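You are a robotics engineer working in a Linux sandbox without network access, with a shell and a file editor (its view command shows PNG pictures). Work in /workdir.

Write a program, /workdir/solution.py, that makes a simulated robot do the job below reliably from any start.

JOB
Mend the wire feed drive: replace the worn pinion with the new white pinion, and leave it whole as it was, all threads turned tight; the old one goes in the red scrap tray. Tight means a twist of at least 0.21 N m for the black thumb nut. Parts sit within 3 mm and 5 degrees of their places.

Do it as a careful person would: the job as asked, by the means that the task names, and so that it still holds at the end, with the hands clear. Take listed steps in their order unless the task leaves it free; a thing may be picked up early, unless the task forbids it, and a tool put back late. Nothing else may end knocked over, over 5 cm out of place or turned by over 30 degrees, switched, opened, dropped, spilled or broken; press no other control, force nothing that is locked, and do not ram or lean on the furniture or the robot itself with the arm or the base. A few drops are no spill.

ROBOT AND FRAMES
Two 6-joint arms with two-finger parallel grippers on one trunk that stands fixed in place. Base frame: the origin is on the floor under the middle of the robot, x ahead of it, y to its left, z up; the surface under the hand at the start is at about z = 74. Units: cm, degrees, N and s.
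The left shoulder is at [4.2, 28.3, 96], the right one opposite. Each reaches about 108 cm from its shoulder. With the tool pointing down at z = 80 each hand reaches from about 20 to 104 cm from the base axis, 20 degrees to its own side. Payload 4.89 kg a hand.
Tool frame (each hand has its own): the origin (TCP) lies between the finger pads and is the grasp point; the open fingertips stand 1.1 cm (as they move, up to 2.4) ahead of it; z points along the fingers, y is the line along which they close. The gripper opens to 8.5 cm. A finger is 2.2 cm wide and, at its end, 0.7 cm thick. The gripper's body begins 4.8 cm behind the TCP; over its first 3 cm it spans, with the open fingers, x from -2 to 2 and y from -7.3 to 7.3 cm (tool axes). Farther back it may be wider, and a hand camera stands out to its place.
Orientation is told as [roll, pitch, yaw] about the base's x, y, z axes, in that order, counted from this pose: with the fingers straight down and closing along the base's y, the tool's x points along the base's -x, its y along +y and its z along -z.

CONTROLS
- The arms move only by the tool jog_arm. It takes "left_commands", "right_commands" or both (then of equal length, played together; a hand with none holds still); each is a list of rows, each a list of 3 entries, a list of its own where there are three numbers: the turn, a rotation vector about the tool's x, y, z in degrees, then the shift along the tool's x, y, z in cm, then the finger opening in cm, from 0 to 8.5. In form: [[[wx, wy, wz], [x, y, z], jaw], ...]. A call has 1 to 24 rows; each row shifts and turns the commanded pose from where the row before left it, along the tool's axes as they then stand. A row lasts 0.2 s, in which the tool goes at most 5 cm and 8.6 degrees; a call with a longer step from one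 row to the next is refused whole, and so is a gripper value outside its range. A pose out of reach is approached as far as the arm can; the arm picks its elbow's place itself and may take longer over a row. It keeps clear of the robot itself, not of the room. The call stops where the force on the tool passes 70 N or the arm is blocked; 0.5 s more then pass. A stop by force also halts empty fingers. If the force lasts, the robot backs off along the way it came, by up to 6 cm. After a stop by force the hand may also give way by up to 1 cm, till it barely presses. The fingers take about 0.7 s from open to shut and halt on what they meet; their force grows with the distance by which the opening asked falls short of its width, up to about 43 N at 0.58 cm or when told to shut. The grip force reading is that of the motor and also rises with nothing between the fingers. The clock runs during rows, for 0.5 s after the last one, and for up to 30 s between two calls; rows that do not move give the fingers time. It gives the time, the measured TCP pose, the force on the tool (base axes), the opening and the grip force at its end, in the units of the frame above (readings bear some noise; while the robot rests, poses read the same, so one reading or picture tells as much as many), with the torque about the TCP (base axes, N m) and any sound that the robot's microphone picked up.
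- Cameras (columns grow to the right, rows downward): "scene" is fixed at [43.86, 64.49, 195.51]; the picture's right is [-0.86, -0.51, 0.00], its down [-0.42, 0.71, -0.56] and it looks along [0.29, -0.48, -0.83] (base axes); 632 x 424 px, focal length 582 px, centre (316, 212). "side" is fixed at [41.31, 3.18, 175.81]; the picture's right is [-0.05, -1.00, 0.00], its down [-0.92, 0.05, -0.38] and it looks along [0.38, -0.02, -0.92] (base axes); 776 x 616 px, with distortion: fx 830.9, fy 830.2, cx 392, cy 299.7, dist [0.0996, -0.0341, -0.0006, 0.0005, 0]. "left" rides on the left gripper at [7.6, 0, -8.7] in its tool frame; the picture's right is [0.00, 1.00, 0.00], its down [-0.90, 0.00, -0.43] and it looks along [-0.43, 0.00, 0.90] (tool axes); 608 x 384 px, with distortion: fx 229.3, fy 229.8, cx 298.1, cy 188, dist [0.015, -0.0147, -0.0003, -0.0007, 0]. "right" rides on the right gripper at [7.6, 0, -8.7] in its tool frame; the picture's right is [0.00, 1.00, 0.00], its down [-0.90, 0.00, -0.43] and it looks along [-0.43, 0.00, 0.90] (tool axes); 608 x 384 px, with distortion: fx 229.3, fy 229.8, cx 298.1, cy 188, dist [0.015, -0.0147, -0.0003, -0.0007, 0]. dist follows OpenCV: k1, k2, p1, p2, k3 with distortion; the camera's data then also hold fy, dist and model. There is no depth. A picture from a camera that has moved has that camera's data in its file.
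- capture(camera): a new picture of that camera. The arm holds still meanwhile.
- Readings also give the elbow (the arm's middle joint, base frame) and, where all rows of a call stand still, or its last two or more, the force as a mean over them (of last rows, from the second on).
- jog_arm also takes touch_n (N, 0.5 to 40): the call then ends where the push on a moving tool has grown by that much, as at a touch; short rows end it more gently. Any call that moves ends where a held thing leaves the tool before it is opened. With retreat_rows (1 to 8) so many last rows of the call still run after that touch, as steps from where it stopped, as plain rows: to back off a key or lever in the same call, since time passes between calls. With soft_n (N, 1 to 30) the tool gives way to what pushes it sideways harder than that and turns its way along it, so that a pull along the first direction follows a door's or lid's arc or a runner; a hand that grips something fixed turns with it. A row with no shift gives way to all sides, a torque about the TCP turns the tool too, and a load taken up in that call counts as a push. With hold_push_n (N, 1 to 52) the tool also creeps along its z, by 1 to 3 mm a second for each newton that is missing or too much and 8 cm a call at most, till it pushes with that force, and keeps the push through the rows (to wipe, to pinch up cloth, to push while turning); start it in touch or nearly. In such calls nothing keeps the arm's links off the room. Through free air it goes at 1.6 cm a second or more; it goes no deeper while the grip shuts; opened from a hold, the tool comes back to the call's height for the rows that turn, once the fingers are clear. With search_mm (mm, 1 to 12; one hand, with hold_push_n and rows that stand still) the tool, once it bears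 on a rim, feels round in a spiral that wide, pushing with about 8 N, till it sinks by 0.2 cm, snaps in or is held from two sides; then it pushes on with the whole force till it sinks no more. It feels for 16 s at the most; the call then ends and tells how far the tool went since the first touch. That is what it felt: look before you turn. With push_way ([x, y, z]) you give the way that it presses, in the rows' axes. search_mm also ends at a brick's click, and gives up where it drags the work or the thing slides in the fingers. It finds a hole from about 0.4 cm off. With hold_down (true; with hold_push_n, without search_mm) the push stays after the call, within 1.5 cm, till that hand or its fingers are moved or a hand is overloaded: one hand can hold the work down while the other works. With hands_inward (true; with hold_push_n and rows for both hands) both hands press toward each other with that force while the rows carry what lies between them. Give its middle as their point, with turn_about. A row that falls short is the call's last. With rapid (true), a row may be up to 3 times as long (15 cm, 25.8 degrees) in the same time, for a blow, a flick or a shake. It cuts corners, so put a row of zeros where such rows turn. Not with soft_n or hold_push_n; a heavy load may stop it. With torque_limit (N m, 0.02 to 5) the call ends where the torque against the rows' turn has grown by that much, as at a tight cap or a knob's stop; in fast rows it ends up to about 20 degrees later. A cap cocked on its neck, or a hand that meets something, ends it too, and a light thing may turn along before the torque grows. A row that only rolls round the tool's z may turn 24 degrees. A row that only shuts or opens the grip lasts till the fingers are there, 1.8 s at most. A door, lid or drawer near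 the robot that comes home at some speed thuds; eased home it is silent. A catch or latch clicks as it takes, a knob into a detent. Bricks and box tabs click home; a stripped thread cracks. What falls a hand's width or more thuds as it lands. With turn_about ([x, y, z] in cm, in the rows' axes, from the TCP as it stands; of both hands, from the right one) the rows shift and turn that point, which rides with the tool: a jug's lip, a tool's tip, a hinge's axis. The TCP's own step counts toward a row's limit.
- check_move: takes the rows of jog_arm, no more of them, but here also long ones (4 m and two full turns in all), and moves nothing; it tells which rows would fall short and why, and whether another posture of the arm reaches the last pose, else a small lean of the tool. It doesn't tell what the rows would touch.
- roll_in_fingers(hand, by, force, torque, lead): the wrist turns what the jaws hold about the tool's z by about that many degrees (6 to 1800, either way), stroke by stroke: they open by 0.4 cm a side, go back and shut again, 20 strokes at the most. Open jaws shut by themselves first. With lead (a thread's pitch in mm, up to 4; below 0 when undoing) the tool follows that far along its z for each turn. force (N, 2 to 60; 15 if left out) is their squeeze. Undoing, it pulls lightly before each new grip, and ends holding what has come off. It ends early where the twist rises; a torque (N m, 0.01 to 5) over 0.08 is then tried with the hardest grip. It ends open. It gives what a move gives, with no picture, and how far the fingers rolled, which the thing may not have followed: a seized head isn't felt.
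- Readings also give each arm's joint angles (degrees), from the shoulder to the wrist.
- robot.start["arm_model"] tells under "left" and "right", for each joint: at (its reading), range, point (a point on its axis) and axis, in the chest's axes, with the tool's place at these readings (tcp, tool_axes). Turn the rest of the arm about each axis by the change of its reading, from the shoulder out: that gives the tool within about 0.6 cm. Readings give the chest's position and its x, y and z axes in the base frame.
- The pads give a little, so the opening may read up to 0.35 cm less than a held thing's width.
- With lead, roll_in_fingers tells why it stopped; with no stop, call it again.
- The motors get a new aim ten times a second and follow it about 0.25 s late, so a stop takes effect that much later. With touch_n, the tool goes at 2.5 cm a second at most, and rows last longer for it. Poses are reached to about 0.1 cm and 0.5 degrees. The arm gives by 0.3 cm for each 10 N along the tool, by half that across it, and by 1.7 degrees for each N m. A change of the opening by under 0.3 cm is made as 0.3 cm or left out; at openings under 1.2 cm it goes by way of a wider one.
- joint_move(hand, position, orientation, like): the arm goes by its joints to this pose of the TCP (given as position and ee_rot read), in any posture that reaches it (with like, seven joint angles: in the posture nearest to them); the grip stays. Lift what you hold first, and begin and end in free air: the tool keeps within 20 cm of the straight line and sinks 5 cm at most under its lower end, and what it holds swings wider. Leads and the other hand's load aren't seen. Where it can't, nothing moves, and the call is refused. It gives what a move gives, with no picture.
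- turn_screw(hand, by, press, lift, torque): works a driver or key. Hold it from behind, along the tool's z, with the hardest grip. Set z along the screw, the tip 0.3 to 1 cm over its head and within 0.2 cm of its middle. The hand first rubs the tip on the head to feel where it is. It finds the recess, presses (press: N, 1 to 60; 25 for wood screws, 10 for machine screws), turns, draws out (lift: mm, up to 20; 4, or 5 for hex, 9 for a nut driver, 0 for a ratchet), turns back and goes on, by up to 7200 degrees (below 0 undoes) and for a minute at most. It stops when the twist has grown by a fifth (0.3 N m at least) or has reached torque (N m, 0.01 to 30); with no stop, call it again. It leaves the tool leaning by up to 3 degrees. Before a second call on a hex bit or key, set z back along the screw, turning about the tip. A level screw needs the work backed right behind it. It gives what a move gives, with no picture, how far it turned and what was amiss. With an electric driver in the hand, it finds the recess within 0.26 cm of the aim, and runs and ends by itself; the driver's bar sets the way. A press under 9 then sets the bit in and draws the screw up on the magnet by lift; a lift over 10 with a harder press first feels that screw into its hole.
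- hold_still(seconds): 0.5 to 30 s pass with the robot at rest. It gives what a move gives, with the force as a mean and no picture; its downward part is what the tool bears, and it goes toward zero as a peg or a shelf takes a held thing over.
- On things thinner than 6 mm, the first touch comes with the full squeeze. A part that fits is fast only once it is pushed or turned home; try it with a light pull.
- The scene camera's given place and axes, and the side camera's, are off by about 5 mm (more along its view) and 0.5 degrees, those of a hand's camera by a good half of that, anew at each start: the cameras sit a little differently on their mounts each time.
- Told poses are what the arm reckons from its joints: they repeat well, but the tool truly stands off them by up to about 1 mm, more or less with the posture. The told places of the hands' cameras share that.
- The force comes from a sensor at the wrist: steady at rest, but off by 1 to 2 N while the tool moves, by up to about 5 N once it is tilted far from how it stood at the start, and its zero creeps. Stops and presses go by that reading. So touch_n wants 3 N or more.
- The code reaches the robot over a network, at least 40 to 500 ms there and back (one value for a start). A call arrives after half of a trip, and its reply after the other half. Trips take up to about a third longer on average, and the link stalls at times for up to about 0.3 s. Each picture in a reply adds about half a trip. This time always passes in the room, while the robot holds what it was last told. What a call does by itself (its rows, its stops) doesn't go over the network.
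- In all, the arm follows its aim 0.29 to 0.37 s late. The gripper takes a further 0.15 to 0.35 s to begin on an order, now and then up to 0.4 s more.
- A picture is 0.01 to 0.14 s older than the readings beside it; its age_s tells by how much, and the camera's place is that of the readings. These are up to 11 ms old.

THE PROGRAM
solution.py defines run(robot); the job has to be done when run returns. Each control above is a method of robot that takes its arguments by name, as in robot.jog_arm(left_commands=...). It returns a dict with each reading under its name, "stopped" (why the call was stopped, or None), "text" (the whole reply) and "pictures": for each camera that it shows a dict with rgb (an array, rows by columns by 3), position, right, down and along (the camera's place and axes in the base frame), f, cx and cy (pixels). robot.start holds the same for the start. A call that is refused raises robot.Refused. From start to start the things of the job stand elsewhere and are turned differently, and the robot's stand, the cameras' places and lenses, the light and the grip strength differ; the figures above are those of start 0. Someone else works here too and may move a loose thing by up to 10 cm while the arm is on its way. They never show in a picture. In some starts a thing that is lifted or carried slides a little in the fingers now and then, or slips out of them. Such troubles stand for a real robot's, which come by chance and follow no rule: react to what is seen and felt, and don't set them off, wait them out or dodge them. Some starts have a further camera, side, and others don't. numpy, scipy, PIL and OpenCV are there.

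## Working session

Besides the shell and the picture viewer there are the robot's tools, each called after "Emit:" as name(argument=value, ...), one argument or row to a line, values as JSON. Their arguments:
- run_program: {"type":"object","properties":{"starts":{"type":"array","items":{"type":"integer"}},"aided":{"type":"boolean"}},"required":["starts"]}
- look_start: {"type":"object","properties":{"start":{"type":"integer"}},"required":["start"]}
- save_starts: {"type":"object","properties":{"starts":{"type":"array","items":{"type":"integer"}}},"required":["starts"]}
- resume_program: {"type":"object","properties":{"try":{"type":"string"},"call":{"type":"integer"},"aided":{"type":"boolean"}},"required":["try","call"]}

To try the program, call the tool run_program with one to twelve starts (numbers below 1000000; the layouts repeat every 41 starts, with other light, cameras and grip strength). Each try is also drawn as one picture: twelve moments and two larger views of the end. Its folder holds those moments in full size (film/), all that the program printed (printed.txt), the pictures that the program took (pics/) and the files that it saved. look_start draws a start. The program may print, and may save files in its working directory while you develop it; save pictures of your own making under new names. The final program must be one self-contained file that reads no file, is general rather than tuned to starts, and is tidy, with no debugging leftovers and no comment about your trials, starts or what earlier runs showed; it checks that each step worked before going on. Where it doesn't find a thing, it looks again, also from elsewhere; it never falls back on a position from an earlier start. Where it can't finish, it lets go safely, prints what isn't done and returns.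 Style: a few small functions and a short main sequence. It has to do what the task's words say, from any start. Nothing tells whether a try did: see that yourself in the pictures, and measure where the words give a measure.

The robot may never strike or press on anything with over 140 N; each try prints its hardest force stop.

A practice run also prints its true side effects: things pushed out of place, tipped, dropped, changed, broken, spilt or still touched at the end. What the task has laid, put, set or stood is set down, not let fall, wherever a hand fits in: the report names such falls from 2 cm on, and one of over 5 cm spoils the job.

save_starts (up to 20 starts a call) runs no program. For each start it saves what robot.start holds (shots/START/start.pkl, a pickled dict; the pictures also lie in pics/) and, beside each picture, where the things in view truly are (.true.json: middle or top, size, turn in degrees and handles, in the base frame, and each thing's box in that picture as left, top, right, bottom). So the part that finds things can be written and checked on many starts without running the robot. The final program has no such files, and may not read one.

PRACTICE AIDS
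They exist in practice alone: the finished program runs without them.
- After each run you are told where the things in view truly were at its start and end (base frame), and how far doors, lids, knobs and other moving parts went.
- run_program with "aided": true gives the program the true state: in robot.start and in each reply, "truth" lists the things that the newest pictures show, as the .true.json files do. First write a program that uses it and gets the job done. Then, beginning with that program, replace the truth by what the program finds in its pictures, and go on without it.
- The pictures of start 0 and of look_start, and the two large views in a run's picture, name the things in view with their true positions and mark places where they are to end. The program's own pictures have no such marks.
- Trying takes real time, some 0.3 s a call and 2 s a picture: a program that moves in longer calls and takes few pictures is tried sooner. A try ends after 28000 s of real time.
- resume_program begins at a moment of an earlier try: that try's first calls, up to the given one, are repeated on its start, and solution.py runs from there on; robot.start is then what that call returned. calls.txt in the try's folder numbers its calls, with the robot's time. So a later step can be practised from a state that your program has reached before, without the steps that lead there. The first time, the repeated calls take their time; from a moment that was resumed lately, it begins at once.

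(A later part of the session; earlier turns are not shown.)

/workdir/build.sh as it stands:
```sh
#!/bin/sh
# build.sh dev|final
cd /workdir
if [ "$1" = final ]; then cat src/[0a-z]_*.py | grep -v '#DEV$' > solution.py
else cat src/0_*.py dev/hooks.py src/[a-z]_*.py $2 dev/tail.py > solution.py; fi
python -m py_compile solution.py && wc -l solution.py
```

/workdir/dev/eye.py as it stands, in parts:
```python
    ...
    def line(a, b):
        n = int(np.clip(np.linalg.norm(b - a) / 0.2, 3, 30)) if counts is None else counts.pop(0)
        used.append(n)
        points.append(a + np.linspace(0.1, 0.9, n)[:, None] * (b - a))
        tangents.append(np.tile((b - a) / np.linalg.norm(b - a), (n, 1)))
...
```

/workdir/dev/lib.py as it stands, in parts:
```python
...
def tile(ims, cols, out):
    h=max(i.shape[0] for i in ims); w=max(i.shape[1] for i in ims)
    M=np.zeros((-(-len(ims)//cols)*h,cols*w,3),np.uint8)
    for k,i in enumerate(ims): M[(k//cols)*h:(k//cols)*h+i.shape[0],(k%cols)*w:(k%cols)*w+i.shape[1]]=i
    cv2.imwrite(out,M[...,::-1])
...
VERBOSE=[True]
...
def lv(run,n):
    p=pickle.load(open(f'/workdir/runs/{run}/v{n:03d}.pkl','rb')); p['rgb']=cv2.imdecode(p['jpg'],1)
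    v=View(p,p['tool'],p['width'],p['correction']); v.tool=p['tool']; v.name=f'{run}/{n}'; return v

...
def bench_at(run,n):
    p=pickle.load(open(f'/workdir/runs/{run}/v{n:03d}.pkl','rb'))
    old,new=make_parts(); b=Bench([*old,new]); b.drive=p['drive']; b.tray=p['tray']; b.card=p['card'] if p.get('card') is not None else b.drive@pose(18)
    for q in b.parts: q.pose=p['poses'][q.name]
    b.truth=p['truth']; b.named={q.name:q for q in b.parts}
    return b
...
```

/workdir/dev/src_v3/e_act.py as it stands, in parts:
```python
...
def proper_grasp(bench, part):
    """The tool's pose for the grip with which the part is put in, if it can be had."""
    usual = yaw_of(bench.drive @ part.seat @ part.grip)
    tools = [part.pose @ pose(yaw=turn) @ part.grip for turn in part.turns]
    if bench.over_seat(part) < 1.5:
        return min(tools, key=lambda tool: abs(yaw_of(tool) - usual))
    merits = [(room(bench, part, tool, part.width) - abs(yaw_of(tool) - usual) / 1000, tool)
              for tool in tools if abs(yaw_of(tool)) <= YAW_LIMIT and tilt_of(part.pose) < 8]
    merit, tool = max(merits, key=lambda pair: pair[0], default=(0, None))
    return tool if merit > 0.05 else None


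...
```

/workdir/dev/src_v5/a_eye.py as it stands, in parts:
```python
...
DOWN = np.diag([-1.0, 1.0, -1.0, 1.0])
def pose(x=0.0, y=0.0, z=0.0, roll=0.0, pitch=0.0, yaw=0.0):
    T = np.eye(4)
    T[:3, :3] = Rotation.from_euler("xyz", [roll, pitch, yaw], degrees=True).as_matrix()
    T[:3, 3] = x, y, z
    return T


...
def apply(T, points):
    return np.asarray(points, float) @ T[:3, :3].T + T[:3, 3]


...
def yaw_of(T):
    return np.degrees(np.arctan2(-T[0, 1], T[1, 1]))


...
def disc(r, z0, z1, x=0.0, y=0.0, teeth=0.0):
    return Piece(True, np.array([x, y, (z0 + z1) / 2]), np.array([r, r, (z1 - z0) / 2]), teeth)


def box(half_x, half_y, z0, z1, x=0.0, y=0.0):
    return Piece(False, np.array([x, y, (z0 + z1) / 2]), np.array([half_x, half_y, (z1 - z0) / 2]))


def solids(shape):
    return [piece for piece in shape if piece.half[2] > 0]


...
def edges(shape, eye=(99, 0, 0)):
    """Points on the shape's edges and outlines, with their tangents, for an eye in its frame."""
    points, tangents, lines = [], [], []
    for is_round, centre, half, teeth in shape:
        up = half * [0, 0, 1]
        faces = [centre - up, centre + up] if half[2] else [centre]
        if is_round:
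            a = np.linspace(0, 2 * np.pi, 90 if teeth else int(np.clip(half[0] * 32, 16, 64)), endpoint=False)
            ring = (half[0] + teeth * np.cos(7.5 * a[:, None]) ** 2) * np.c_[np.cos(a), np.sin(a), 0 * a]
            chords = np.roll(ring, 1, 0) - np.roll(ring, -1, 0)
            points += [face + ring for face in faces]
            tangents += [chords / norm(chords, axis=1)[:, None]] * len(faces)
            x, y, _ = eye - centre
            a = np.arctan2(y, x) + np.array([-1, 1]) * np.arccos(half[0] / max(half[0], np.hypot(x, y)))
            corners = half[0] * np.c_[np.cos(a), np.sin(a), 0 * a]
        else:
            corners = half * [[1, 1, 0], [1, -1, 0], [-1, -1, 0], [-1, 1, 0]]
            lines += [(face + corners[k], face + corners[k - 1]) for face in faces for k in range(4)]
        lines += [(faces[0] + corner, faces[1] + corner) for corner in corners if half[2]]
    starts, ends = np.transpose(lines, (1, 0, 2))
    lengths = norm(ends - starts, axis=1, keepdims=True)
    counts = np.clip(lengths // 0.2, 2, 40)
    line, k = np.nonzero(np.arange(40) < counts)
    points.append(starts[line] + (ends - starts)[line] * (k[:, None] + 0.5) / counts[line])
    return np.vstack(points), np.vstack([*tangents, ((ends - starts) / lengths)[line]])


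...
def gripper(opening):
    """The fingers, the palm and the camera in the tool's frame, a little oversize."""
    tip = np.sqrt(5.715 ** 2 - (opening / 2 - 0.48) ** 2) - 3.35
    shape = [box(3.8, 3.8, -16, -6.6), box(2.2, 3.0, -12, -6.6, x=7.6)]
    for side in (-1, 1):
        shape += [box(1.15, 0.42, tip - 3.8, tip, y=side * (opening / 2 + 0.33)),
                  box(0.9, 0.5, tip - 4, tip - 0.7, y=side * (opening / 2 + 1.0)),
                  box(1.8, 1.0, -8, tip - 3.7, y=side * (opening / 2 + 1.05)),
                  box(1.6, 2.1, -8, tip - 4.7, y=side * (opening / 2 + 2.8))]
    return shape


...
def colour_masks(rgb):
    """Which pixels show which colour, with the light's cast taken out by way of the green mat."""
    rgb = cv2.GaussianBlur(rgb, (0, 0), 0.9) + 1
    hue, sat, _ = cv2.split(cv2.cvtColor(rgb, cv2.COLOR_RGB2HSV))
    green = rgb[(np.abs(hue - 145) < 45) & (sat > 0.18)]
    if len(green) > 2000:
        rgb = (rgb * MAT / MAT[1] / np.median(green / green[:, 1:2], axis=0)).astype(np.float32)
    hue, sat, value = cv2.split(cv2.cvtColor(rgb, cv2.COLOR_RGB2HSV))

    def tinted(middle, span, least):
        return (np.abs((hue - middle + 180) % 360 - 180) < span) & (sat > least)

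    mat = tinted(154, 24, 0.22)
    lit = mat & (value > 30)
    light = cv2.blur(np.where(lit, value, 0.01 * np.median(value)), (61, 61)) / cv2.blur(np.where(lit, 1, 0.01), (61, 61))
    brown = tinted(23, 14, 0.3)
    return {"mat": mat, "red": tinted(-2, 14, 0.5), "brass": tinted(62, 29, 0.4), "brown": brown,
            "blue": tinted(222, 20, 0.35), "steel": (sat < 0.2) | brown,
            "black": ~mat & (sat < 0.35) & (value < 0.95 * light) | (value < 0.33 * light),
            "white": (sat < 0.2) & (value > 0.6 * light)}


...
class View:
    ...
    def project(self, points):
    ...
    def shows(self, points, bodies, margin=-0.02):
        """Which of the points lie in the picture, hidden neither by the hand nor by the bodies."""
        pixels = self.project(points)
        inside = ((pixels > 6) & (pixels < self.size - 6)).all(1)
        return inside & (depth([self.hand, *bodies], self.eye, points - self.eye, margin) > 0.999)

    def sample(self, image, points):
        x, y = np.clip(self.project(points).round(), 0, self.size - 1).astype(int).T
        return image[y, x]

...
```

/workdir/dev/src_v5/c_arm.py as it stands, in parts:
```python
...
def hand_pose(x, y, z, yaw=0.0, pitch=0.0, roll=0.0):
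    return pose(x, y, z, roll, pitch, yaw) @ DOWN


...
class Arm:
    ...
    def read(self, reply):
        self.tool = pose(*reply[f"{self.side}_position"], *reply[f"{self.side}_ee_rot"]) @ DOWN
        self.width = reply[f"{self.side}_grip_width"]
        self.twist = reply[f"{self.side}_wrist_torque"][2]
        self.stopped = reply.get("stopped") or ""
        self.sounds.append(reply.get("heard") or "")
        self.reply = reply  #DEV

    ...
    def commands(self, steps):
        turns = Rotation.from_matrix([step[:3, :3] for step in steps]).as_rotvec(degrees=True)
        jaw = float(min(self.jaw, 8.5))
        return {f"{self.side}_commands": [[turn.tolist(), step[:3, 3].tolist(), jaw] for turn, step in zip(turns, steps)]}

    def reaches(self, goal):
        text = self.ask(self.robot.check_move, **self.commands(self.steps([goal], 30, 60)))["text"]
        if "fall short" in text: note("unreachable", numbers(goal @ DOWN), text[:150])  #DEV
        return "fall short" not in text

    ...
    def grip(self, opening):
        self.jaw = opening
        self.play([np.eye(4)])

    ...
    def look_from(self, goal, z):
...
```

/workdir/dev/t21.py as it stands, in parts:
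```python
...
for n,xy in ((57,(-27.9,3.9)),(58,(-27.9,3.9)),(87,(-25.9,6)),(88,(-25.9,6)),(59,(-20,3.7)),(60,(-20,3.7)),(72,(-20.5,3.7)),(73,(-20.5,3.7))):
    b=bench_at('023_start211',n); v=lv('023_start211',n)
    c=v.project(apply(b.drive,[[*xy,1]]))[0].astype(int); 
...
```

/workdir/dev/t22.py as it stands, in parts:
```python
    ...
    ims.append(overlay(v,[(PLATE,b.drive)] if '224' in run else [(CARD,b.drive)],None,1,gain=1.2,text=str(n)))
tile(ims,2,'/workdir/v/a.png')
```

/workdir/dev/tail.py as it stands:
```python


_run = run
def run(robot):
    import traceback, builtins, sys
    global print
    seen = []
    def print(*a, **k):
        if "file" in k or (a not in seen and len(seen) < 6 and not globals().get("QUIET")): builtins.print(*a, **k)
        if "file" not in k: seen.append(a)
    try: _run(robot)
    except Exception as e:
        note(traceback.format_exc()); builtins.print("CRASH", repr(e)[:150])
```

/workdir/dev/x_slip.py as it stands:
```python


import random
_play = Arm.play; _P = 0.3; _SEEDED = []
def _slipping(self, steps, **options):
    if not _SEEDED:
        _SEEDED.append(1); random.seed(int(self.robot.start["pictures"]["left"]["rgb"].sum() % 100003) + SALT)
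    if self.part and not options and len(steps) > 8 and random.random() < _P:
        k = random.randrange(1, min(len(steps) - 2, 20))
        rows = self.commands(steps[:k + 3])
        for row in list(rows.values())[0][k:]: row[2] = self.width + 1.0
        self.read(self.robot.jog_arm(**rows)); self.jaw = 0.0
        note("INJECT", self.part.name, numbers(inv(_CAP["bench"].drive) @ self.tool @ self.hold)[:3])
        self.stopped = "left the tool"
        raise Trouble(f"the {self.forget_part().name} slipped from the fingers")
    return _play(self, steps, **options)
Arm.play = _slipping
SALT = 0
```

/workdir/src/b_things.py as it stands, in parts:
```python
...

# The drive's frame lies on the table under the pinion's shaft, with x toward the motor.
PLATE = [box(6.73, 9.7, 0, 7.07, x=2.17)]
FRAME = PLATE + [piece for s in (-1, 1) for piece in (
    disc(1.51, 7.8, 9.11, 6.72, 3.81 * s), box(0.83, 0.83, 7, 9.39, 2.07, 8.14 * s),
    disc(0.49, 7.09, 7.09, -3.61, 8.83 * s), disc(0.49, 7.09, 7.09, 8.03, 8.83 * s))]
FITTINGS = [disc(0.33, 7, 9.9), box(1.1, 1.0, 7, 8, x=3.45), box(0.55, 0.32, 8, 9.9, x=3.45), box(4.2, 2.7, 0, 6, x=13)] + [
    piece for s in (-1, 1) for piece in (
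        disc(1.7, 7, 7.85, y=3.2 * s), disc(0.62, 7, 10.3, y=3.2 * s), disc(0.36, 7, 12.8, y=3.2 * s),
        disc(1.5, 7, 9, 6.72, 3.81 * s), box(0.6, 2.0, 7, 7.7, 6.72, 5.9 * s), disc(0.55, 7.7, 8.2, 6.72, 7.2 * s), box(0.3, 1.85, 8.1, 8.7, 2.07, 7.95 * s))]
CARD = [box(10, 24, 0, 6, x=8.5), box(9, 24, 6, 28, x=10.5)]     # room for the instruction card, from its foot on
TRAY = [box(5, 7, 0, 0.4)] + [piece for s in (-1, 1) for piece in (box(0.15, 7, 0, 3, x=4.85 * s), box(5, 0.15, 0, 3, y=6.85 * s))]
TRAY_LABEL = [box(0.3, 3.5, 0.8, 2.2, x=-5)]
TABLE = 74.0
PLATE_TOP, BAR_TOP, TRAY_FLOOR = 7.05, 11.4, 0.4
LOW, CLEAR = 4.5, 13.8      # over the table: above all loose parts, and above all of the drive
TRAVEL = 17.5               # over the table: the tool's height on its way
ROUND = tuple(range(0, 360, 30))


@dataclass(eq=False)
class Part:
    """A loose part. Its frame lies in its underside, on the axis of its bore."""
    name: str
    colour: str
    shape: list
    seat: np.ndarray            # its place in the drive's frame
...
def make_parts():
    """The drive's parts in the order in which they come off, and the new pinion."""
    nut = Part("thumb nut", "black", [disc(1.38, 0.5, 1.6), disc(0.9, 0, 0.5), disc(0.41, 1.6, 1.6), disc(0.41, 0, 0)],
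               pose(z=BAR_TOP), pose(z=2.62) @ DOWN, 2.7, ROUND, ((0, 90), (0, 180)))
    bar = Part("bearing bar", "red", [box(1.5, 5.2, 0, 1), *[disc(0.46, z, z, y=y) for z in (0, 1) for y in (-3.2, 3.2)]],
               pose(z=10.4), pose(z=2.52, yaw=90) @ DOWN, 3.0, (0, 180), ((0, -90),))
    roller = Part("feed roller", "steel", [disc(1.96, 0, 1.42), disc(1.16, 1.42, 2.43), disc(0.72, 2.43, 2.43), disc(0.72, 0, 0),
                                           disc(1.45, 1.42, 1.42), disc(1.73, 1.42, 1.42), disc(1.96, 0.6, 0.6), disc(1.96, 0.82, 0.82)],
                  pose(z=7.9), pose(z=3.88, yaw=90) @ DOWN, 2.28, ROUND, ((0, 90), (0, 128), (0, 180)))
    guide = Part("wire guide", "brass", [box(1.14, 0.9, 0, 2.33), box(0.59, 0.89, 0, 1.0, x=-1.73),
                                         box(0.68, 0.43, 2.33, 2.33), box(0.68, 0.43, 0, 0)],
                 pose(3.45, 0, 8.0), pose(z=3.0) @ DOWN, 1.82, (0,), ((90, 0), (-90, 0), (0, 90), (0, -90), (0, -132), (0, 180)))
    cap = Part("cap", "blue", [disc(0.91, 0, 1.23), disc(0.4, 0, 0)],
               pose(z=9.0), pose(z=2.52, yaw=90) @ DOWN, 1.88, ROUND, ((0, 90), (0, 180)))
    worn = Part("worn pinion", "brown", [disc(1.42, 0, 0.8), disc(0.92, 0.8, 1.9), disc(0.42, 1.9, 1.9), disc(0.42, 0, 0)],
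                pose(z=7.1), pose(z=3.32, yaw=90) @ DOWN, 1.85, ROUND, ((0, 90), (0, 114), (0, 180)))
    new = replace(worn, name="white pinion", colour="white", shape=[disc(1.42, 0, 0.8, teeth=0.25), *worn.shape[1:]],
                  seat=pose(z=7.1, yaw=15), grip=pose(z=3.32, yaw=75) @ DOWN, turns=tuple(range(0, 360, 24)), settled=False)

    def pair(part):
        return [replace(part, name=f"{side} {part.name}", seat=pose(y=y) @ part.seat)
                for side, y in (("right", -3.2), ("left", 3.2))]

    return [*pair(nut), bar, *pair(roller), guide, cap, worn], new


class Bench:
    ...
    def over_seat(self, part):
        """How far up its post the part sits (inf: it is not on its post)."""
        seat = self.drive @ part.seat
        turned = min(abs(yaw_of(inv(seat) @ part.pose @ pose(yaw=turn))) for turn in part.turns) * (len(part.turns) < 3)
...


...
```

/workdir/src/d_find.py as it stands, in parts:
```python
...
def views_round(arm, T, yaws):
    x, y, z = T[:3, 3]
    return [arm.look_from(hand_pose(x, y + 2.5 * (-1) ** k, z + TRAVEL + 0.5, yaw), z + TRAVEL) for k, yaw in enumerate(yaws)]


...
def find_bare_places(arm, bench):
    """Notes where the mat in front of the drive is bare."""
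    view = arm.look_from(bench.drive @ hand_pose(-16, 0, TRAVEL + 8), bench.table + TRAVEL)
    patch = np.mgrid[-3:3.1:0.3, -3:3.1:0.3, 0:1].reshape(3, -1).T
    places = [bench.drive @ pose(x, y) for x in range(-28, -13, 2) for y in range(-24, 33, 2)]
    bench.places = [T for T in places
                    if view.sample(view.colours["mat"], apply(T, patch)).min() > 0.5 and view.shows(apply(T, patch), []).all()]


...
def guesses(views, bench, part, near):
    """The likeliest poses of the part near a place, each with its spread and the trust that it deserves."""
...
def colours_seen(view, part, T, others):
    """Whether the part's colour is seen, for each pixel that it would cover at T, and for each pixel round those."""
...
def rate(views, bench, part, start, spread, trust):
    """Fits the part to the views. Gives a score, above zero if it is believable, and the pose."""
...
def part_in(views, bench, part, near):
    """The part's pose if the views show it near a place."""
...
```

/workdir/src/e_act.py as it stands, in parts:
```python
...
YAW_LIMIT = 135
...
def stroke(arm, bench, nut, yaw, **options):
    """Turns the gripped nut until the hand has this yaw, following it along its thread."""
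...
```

```bash
cd /workdir/dev && cat > t26.py <<'E'
from lib import *
import lib
VERBOSE[0]=False
def face(run,n):
    b=bench_at(run,n); p=b.named['bearing bar']; views=[lv(run,n-1),lv(run,n)]
    T=lib.part_in(views,b,p,(views[0].tool+views[1].tool)/2)
    if abs(yaw_of(T))>90: T=T@pose(yaw=180)
    tilt=[t['tilt'] for t in b.truth if 'bar' in t['name']]
    g=np.mgrid[-1.7:1.7:0.02,-5.4:5.4:0.02,1:2]; out=[]
    for v in views:
        px=v.project(apply(T,g.reshape(3,-1).T)).astype(np.float32).reshape(*g.shape[1:3],2)
        r=np.log(cv2.remap(v.rgb[...,0],px,None,cv2.INTER_CUBIC).clip(1))
        m=np.zeros_like(r); m[18:-18,18:-18]=1; m[r<np.log(v.rgb[...,0].max()*0.12)]=0
        hp=cv2.GaussianBlur(r,(0,0),3)-cv2.GaussianBlur(r*m,(0,0),14)/cv2.GaussianBlur(m,(0,0),14).clip(1e-3)
        im=cv2.cvtColor(np.clip(128+1500*hp,0,255).astype(np.uint8),cv2.COLOR_GRAY2RGB); cv2.putText(im,f'{v.name} {tilt}',(3,12),0,.45,(255,255,0)); out.append(im)
    return out
ims=[]
for a in [('028_start225',19),('028_start225',57),('033_start239',21),('023_start211',70),('028_start231',19)]:
    try: ims+=face(*a)
    except Exception as e: print(a,e)
tile(ims,2,'/workdir/v/a.png')
E
python t26.py
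```

```text
(no output)
```

View /workdir/v/a.png

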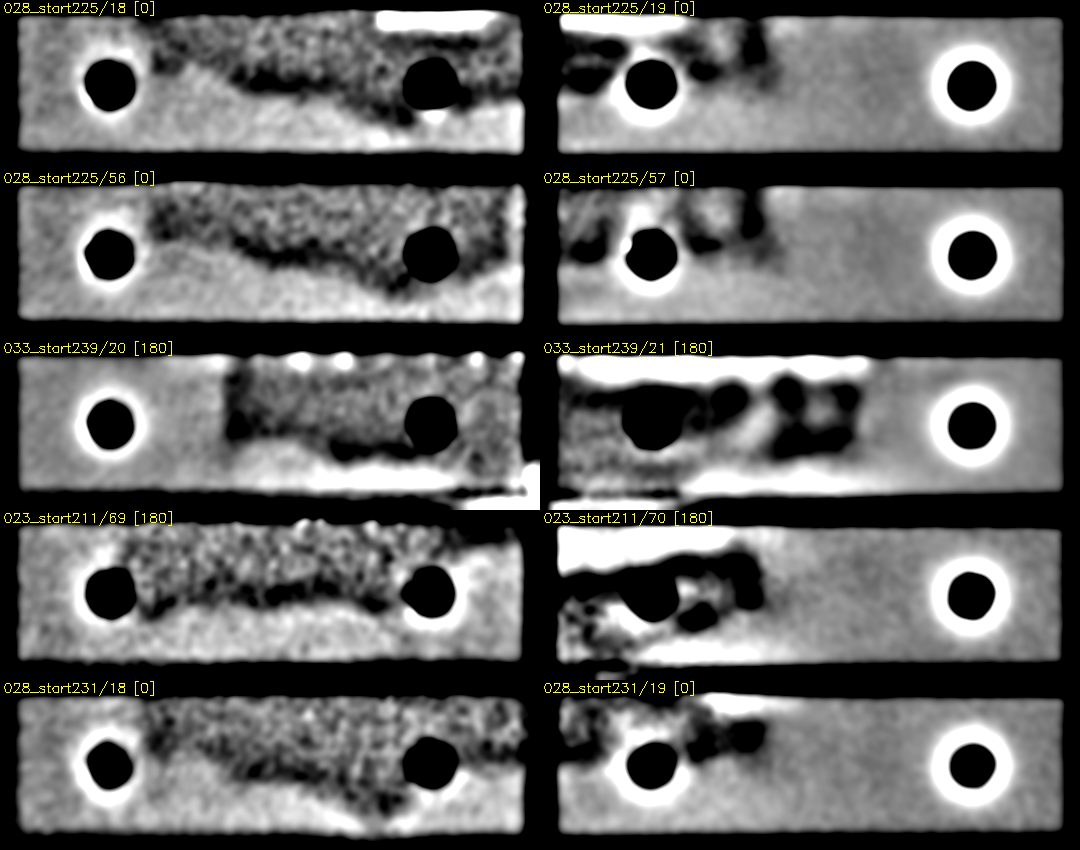

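```bash
cd /workdir && ./build.sh final && awk 'length>120 {print FILENAME": "FNR": "length": "$0}' solution.py; python -m pyflakes solution.py 2>&1 | head; grep -n "note(\|trace(\|RANKS\|watch(\|keep_view" solution.py
```

```text
1166 solution.py
solution.py: 190: 122:     light = cv2.blur(np.where(lit, value, 0.01 * np.median(value)), (61, 61)) / cv2.blur(np.where(lit, 1, 0.01), (61, 61))
solution.py: 271: 121:                 cv2.line(self.grain, (pixel - along).round().astype(int), (pixel + along).round().astype(int), (0, 0), 2)
solution.py: 278: 122:         slopes = [self.project(apply(T, points) + step) - self.project(apply(T, points) - step) for step in np.eye(3)[:2]]
solution.py: 344: 124: FITTINGS = [disc(0.33, 7, 9.9), box(1.1, 1.0, 7, 8, x=3.45), box(0.55, 0.32, 8, 9.9, x=3.45), box(4.2, 2.7, 0, 6, x=13)] + [
solution.py: 347: 158:         disc(1.5, 7, 9, 6.72, 3.81 * s), box(0.6, 2.0, 7, 7.7, 6.72, 5.9 * s), disc(0.55, 7.7, 8.2, 6.72, 7.2 * s), box(0.3, 1.85, 8.1, 8.7, 2.07, 7.95 * s))]
solution.py: 349: 131: TRAY = [box(5, 7, 0, 0.4)] + [piece for s in (-1, 1) for piece in (box(0.15, 7, 0, 3, x=4.85 * s), box(5, 0.15, 0, 3, y=6.85 * s))]
solution.py: 382: 122:     bar = Part("bearing bar", "red", [box(1.5, 5.2, 0, 1), *[disc(0.46, z, z, y=y) for z in (0, 1) for y in (-3.2, 3.2)]],
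solution.py: 384: 129:     roller = Part("feed roller", "steel", [disc(1.96, 0, 1.42), disc(1.16, 1.42, 2.43), disc(0.72, 2.43, 2.43), disc(0.72, 0, 0),
solution.py: 385: 137:                                            disc(1.45, 1.42, 1.42), disc(1.73, 1.42, 1.42), disc(1.96, 0.6, 0.6), disc(1.96, 0.82, 0.82)],
solution.py: 389: 129:                  pose(3.45, 0, 8.0), pose(z=3.0) @ DOWN, 1.82, (0,), ((90, 0), (-90, 0), (0, 90), (0, -90), (0, -132), (0, 180)))
solution.py: 392: 123:     worn = Part("worn pinion", "brown", [disc(1.42, 0, 0.8), disc(0.92, 0.8, 1.9), disc(0.42, 1.9, 1.9), disc(0.42, 0, 0)],
solution.py: 395: 124:                   seat=pose(z=7.1, yaw=15), grip=pose(z=3.32, yaw=75) @ DOWN, turns=tuple(range(0, 360, 24)), settled=False)
solution.py: 504: 122:         return {f"{self.side}_commands": [[turn.tolist(), step[:3, 3].tolist(), jaw] for turn, step in zip(turns, steps)]}
solution.py: 594: 129:     poses = drive @ np.array([pose(x, y, yaw=yaw) for x, y, yaw in product(range(14, 31), range(-20, 21, 2), range(-24, 25, 3))])
solution.py: 605: 126:     return [arm.look_from(hand_pose(x, y + 2.5 * (-1) ** k, z + TRAVEL + 0.5, yaw), z + TRAVEL) for k, yaw in enumerate(yaws)]
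solution.py: 661: 127:                     if view.sample(view.colours["mat"], apply(T, patch)).min() > 0.5 and view.shows(apply(T, patch), []).all()]
solution.py: 741: 123:     inner, outer = (np.concatenate([[0], *each]) for each in zip(*[colours_seen(view, part, T, others) for view in views]))
solution.py: 751: 127:     score, T = max((rate(views, bench, part, *guess) for guess in guesses(views, bench, part, near)), key=lambda pair: pair[0])
solution.py: 756: 121:     """Where to look closely for a part: where it was last, then where wide views show its colour, on the table first."""
solution.py: 827: 127:     tools = sorted((part.pose @ pose(yaw=turn) @ part.grip for turn in part.turns), key=lambda tool: abs(yaw_of(tool) - usual))
solution.py: 834: 125:     return next((tool for free, tool in sorted(rooms, key=lambda pair: -pair[0]) if free > 0.05 and arm.reaches(tool)), None)
solution.py: 904: 121:     return min((place @ pose(yaw=turn) for turn in arm.part.turns), key=lambda T: abs(yaw_of(T @ inv(arm.hold)) - usual))
solution.py: 1046: 125:         turned += 20 + stroke(arm, bench, nut, -YAW_LIMIT, per_row=24 if bench.over_seat(nut) > 0.3 else 8, torque_limit=0.2)
python3.13: No module named pyflakes
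```

```bash
cd /workdir && rm -rf dev/src_v6 && cp -r src dev/src_v6 && python - <<'E'
def sub(path, *pairs):
    s=open(path).read()
    for a,b in pairs:
        assert s.count(a)==1,(path,a,s.count(a))
        s=s.replace(a,b)
    open(path,'w').write(s)

s=open('src/b_things.py').read()
a=s.index("# The drive's frame lies"); b=s.index("TABLE = 74.0")
s=s[:a]+'''# The drive's frame lies on the table under the pinion's shaft, with x toward the motor.
PLATE = [box(6.73, 9.7, 0, 7.07, x=2.17)]
FRAME = PLATE + mirrored(
    disc(1.51, 7.8, 9.11, 6.72, 3.81), box(0.83, 0.83, 7, 9.39, 2.07, 8.14),                # idler, inlet post
    disc(0.49, 7.09, 7.09, -3.61, 8.83), disc(0.49, 7.09, 7.09, 8.03, 8.83))                # screw heads
FITTINGS = [
    disc(0.33, 7, 9.9), box(4.2, 2.7, 0, 6, x=13),                                          # shaft, motor
    box(1.1, 1.0, 7, 8, x=3.45), box(0.55, 0.32, 8, 9.9, x=3.45)] + mirrored(               # the guide's post
    disc(1.7, 7, 7.85, y=3.2), disc(0.62, 7, 10.3, y=3.2), disc(0.36, 7, 12.8, y=3.2),      # gear, arbor, stud
    disc(1.5, 7, 9, 6.72, 3.81), box(0.6, 2.0, 7, 7.7, 6.72, 5.9),                          # idler, its arm
    disc(0.55, 7.7, 8.2, 6.72, 7.2), box(0.3, 1.85, 8.1, 8.7, 2.07, 7.95))                  # pivot, inlet tube
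CARD = [box(10, 24, 0, 6, x=8.5), box(9, 24, 6, 28, x=10.5)]    # room for the instruction card, from its foot on
TRAY = [box(5, 7, 0, 0.4), box(0.15, 7, 0, 3, x=-4.85), box(0.15, 7, 0, 3, x=4.85), *mirrored(box(5, 0.15, 0, 3, y=6.85))]
TRAY_LABEL = [box(0.3, 3.5, 0.8, 2.2, x=-5)]

NUT = [disc(1.38, 0.5, 1.6), disc(0.9, 0, 0.5), ring(0.41, 0), ring(0.41, 1.6)]
BAR = [box(1.5, 5.2, 0, 1), *mirrored(ring(0.46, 0, y=3.2), ring(0.46, 1, y=3.2))]
ROLLER = [disc(1.96, 0, 1.42), disc(1.16, 1.42, 2.43), ring(0.72, 0), ring(0.72, 2.43),
          ring(1.45, 1.42), ring(1.73, 1.42), ring(1.96, 0.6), ring(1.96, 0.82)]
GUIDE = [box(1.14, 0.9, 0, 2.33), box(0.59, 0.89, 0, 1, x=-1.73), box(0.68, 0.43, 0, 0), box(0.68, 0.43, 2.33, 2.33)]
CAP = [disc(0.91, 0, 1.23), ring(0.4, 0)]
HUB = [disc(0.92, 0.8, 1.9), ring(0.42, 0), ring(0.42, 1.9)]
WORN_PINION, NEW_PINION = [disc(1.42, 0, 0.8), *HUB], [disc(1.42, 0, 0.8, teeth=0.25), *HUB]

'''+s[b:]
s=s.replace("disc(0.49, 7.09, 7.09, -3.61, 8.83), disc(0.49, 7.09, 7.09, 8.03, 8.83))                #","ring(0.49, 7.09, -3.61, 8.83), ring(0.49, 7.09, 8.03, 8.83))                            #")
a=s.index('    nut = Part("thumb nut"'); b=s.index("    def pair(part)")
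s=s[:a]+'''    def grip(z, yaw):
        return pose(z=z, yaw=yaw) @ DOWN

    def pair(part):
        return [replace(part, name=f"{side} {part.name}", seat=pose(y=y) @ part.seat)
                for side, y in (("right", -3.2), ("left", 3.2))]

    over = (0, 90), (0, 180)
    nut = Part("thumb nut", "black", NUT, pose(z=BAR_TOP), grip(2.62, 0), 2.7, ROUND, over)
    bar = Part("bearing bar", "red", BAR, pose(z=10.4), grip(2.52, 90), 3.0, (0, 180), ((0, -90),))
    roller = Part("feed roller", "steel", ROLLER, pose(z=7.9), grip(3.88, 90), 2.28, ROUND, (*over, (0, 128)))
    guide = Part("wire guide", "brass", GUIDE, pose(3.45, 0, 8.0), grip(3.0, 0), 1.82, (0,),
                 (*over, (90, 0), (-90, 0), (0, -90), (0, -132)))
    cap = Part("cap", "blue", CAP, pose(z=9.0), grip(2.52, 90), 1.88, ROUND, over)
    worn = Part("worn pinion", "brown", WORN_PINION, pose(z=7.1), grip(3.32, 90), 1.85, ROUND, (*over, (0, 114)))
    new = Part("white pinion", "white", NEW_PINION, pose(z=7.1, yaw=15), grip(3.32, 75), 1.85,
               tuple(range(0, 360, 24)), worn.rests, settled=False)
'''+s[s.index("    return [*pair(nut)"):]
s=s.replace("TRAY = [box(5, 7, 0, 0.4), box(0.15, 7, 0, 3, x=-4.85), box(0.15, 7, 0, 3, x=4.85), *mirrored(box(5, 0.15, 0, 3, y=6.85))]",
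"TRAY = [box(5, 7, 0, 0.4), *[box(0.15, 7, 0, 3, x=x) for x in (-4.85, 4.85)], *mirrored(box(5, 0.15, 0, 3, y=6.85))]")
open('src/b_things.py','w').write(s)

sub('src/a_eye.py',
('''def box(half_x''','''def ring(r, z, x=0.0, y=0.0):
    return disc(r, z, z, x, y)


def box(half_x'''),
('''def solids(shape):''','''def mirrored(*pieces):
    """The pieces and their twins on the other side of the x axis."""
    return [piece._replace(centre=piece.centre * [1, side, 1]) for side in (-1, 1) for piece in pieces]


def solids(shape):'''),
('''            ring = (half[0] + teeth''','''            loop = (half[0] + teeth'''),
('''np.roll(ring, 1, 0) - np.roll(ring, -1, 0)''','''np.roll(loop, 1, 0) - np.roll(loop, -1, 0)'''),
('''[face + ring for face in faces]''','''[face + loop for face in faces]'''),
('''    shape = [box(3.8, 3.8, -16, -6.6), box(2.2, 3.0, -12, -6.6, x=7.6)]
    for side in (-1, 1):
        shape += [box(1.15, 0.42, tip - 3.8, tip, y=side * (opening / 2 + 0.33)),
                  box(0.9, 0.5, tip - 4, tip - 0.7, y=side * (opening / 2 + 1.0)),
                  box(1.8, 1.0, -8, tip - 3.7, y=side * (opening / 2 + 1.05)),
                  box(1.6, 2.1, -8, tip - 4.7, y=side * (opening / 2 + 2.8))]
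    return shape
''','''    return [box(3.8, 3.8, -16, -6.6), box(2.2, 3.0, -12, -6.6, x=7.6)] + mirrored(
        box(1.15, 0.42, tip - 3.8, tip, y=opening / 2 + 0.33), box(0.9, 0.5, tip - 4, tip - 0.7, y=opening / 2 + 1.0),
        box(1.8, 1.0, -8, tip - 3.7, y=opening / 2 + 1.05), box(1.6, 2.1, -8, tip - 4.7, y=opening / 2 + 2.8))
'''),
('''    lit = mat & (value > 30)
    light = cv2.blur(np.where(lit, value, 0.01 * np.median(value)), (61, 61)) / cv2.blur(np.where(lit, 1, 0.01), (61, 61))
''','''    lit, window = mat & (value > 30), (61, 61)
    light = cv2.blur(np.where(lit, value, 0.01 * np.median(value)), window) / cv2.blur(np.where(lit, 1, 0.01), window)
'''),
('''                cv2.line(self.grain, (pixel - along).round().astype(int), (pixel + along).round().astype(int), (0, 0), 2)''',
'''                cv2.line(self.grain, *np.round([pixel - along, pixel + along]).astype(int), (0, 0), 2)'''),
('''        slopes = [self.project(apply(T, points) + step) - self.project(apply(T, points) - step) for step in np.eye(3)[:2]]''',
'''        points = apply(T, points)
        slopes = [self.project(points + step) - self.project(points - step) for step in np.eye(3)[:2]]'''),
)
sub('src/c_arm.py',
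('''        jaw = float(min(self.jaw, 8.5))
        return {f"{self.side}_commands": [[turn.tolist(), step[:3, 3].tolist(), jaw] for turn, step in zip(turns, steps)]}''',
'''        rows = [[turn.tolist(), step[:3, 3].tolist(), float(min(self.jaw, 8.5))] for turn, step in zip(turns, steps)]
        return {f"{self.side}_commands": rows}'''))
sub('src/d_find.py',
('''    poses = drive @ np.array([pose(x, y, yaw=yaw) for x, y, yaw in product(range(14, 31), range(-20, 21, 2), range(-24, 25, 3))])
''','''    feet = product(range(14, 31), range(-20, 21, 2), range(-24, 25, 3))
    poses = drive @ np.array([pose(x, y, yaw=yaw) for x, y, yaw in feet])
'''),
('''    x, y, z = T[:3, 3]
    return [arm.look_from(hand_pose(x, y + 2.5 * (-1) ** k, z + TRAVEL + 0.5, yaw), z + TRAVEL) for k, yaw in enumerate(yaws)]''',
'''    x, y, z = T[:3, 3] + [0, 0, TRAVEL]
    return [arm.look_from(hand_pose(x, y + 2.5 * (-1) ** k, z + 0.5, yaw), z) for k, yaw in enumerate(yaws)]'''),
('''    bench.places = [T for T in places
                    if view.sample(view.colours["mat"], apply(T, patch)).min() > 0.5 and view.shows(apply(T, patch), []).all()]''',
'''    bench.places = [T for T in places
                    if (view.sample(view.colours["mat"], apply(T, patch)) & view.shows(apply(T, patch), [])).all()]'''),
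('''    inner, outer = (np.concatenate([[0], *each]) for each in zip(*[colours_seen(view, part, T, others) for view in views]))
''','''    colours = [colours_seen(view, part, T, others) for view in views]
    inner, outer = (np.concatenate([[0], *each]) for each in zip(*colours))
'''),
('''    score, T = max((rate(views, bench, part, *guess) for guess in guesses(views, bench, part, near)), key=lambda pair: pair[0])
''','''    ratings = [rate(views, bench, part, *guess) for guess in guesses(views, bench, part, near)]
    score, T = max(ratings, key=lambda pair: pair[0])
'''),
('''"""Where to look closely for a part: where it was last, then where wide views show its colour, on the table first."""''',
'''"""Where to look closely for a part: where it was last, then where wide views show its colour, low places first."""'''),
)
sub('src/e_act.py',
('''    tools = sorted((part.pose @ pose(yaw=turn) @ part.grip for turn in part.turns), key=lambda tool: abs(yaw_of(tool) - usual))
''','''    tools = [part.pose @ pose(yaw=turn) @ part.grip for turn in part.turns]
    tools.sort(key=lambda tool: abs(yaw_of(tool) - usual))
'''),
('''    return next((tool for free, tool in sorted(rooms, key=lambda pair: -pair[0]) if free > 0.05 and arm.reaches(tool)), None)''',
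'''    rooms.sort(key=lambda pair: -pair[0])
    return next((tool for free, tool in rooms if free > 0.05 and arm.reaches(tool)), None)'''),
('''    return min((place @ pose(yaw=turn) for turn in arm.part.turns), key=lambda T: abs(yaw_of(T @ inv(arm.hold)) - usual))''',
'''    poses = [place @ pose(yaw=turn) for turn in arm.part.turns]
    return min(poses, key=lambda T: abs(yaw_of(T @ inv(arm.hold)) - usual))'''),
('''        turned += 20 + stroke(arm, bench, nut, -YAW_LIMIT, per_row=24 if bench.over_seat(nut) > 0.3 else 8, torque_limit=0.2)
''','''        per_row = 24 if bench.over_seat(nut) > 0.3 else 8
        turned += 20 + stroke(arm, bench, nut, -YAW_LIMIT, per_row=per_row, torque_limit=0.2)
'''))
E
./build.sh final && awk 'length>120 {print FILENAME": "FNR": "length": "$0}' solution.py
python - <<'E'
import glob,numpy as np
def load(d):
    g={'note':lambda *a:0}
    for f in sorted(glob.glob(d+'/[0a-y]_*.py')): exec(open(f).read(),g)
    return g
import sys,types
A=types.ModuleType('A'); B=types.ModuleType('B'); sys.modules['A']=A; sys.modules['B']=B
for m,d in ((A,'dev/src_v6'),(B,'src')):
    for f in sorted(glob.glob(d+'/[0a-y]_*.py')): exec(open(f).read(),m.__dict__)
key=lambda sh: (tuple(np.round([sh[0].is_round,*sh[0].centre,*sh[0].half],6)),sorted(tuple(np.round([p.is_round,*p.centre,*p.half,p.teeth],6)+0) for p in sh))
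for n in 'PLATE FRAME FITTINGS CARD TRAY TRAY_LABEL'.split(): print(n,key(getattr(A,n))==key(getattr(B,n)))
print(key(A.gripper(3))==key(B.gripper(3)))
(a,an),(b,bn)=A.make_parts(),B.make_parts()
for p,q in zip([*a,an],[*b,bn]): print(p.name==q.name,p.colour==q.colour,key(p.shape)==key(q.shape),np.allclose(p.seat,q.seat),np.allclose(p.grip,q.grip),p.width==q.width,p.turns==q.turns,sorted(p.rests)==sorted(q.rests),p.settled==q.settled)
E
cd dev; python see.py 033_start237 83 "right feed roller" 1
```

```text
1187 solution.py
PLATE True
FRAME True
FITTINGS True
CARD True
TRAY True
TRAY_LABEL True
True
True True True True True True True True True
True True True True True True True True True
True True True True True True True True True
True True True True True True True True True
True True True True True True True True True
True True True True True True True True True
True True True True True True True True True
True True True True True True True True True
True True True True True True True True True
s192/207 f0.87 u96 c0.76-0.12 t0 [-11.98   4.68   0.97   0.     0.    -0.08]
```

```bash
cd /workdir && ./build.sh dev dev/x_slip.py
```

```text
1277 solution.py
```

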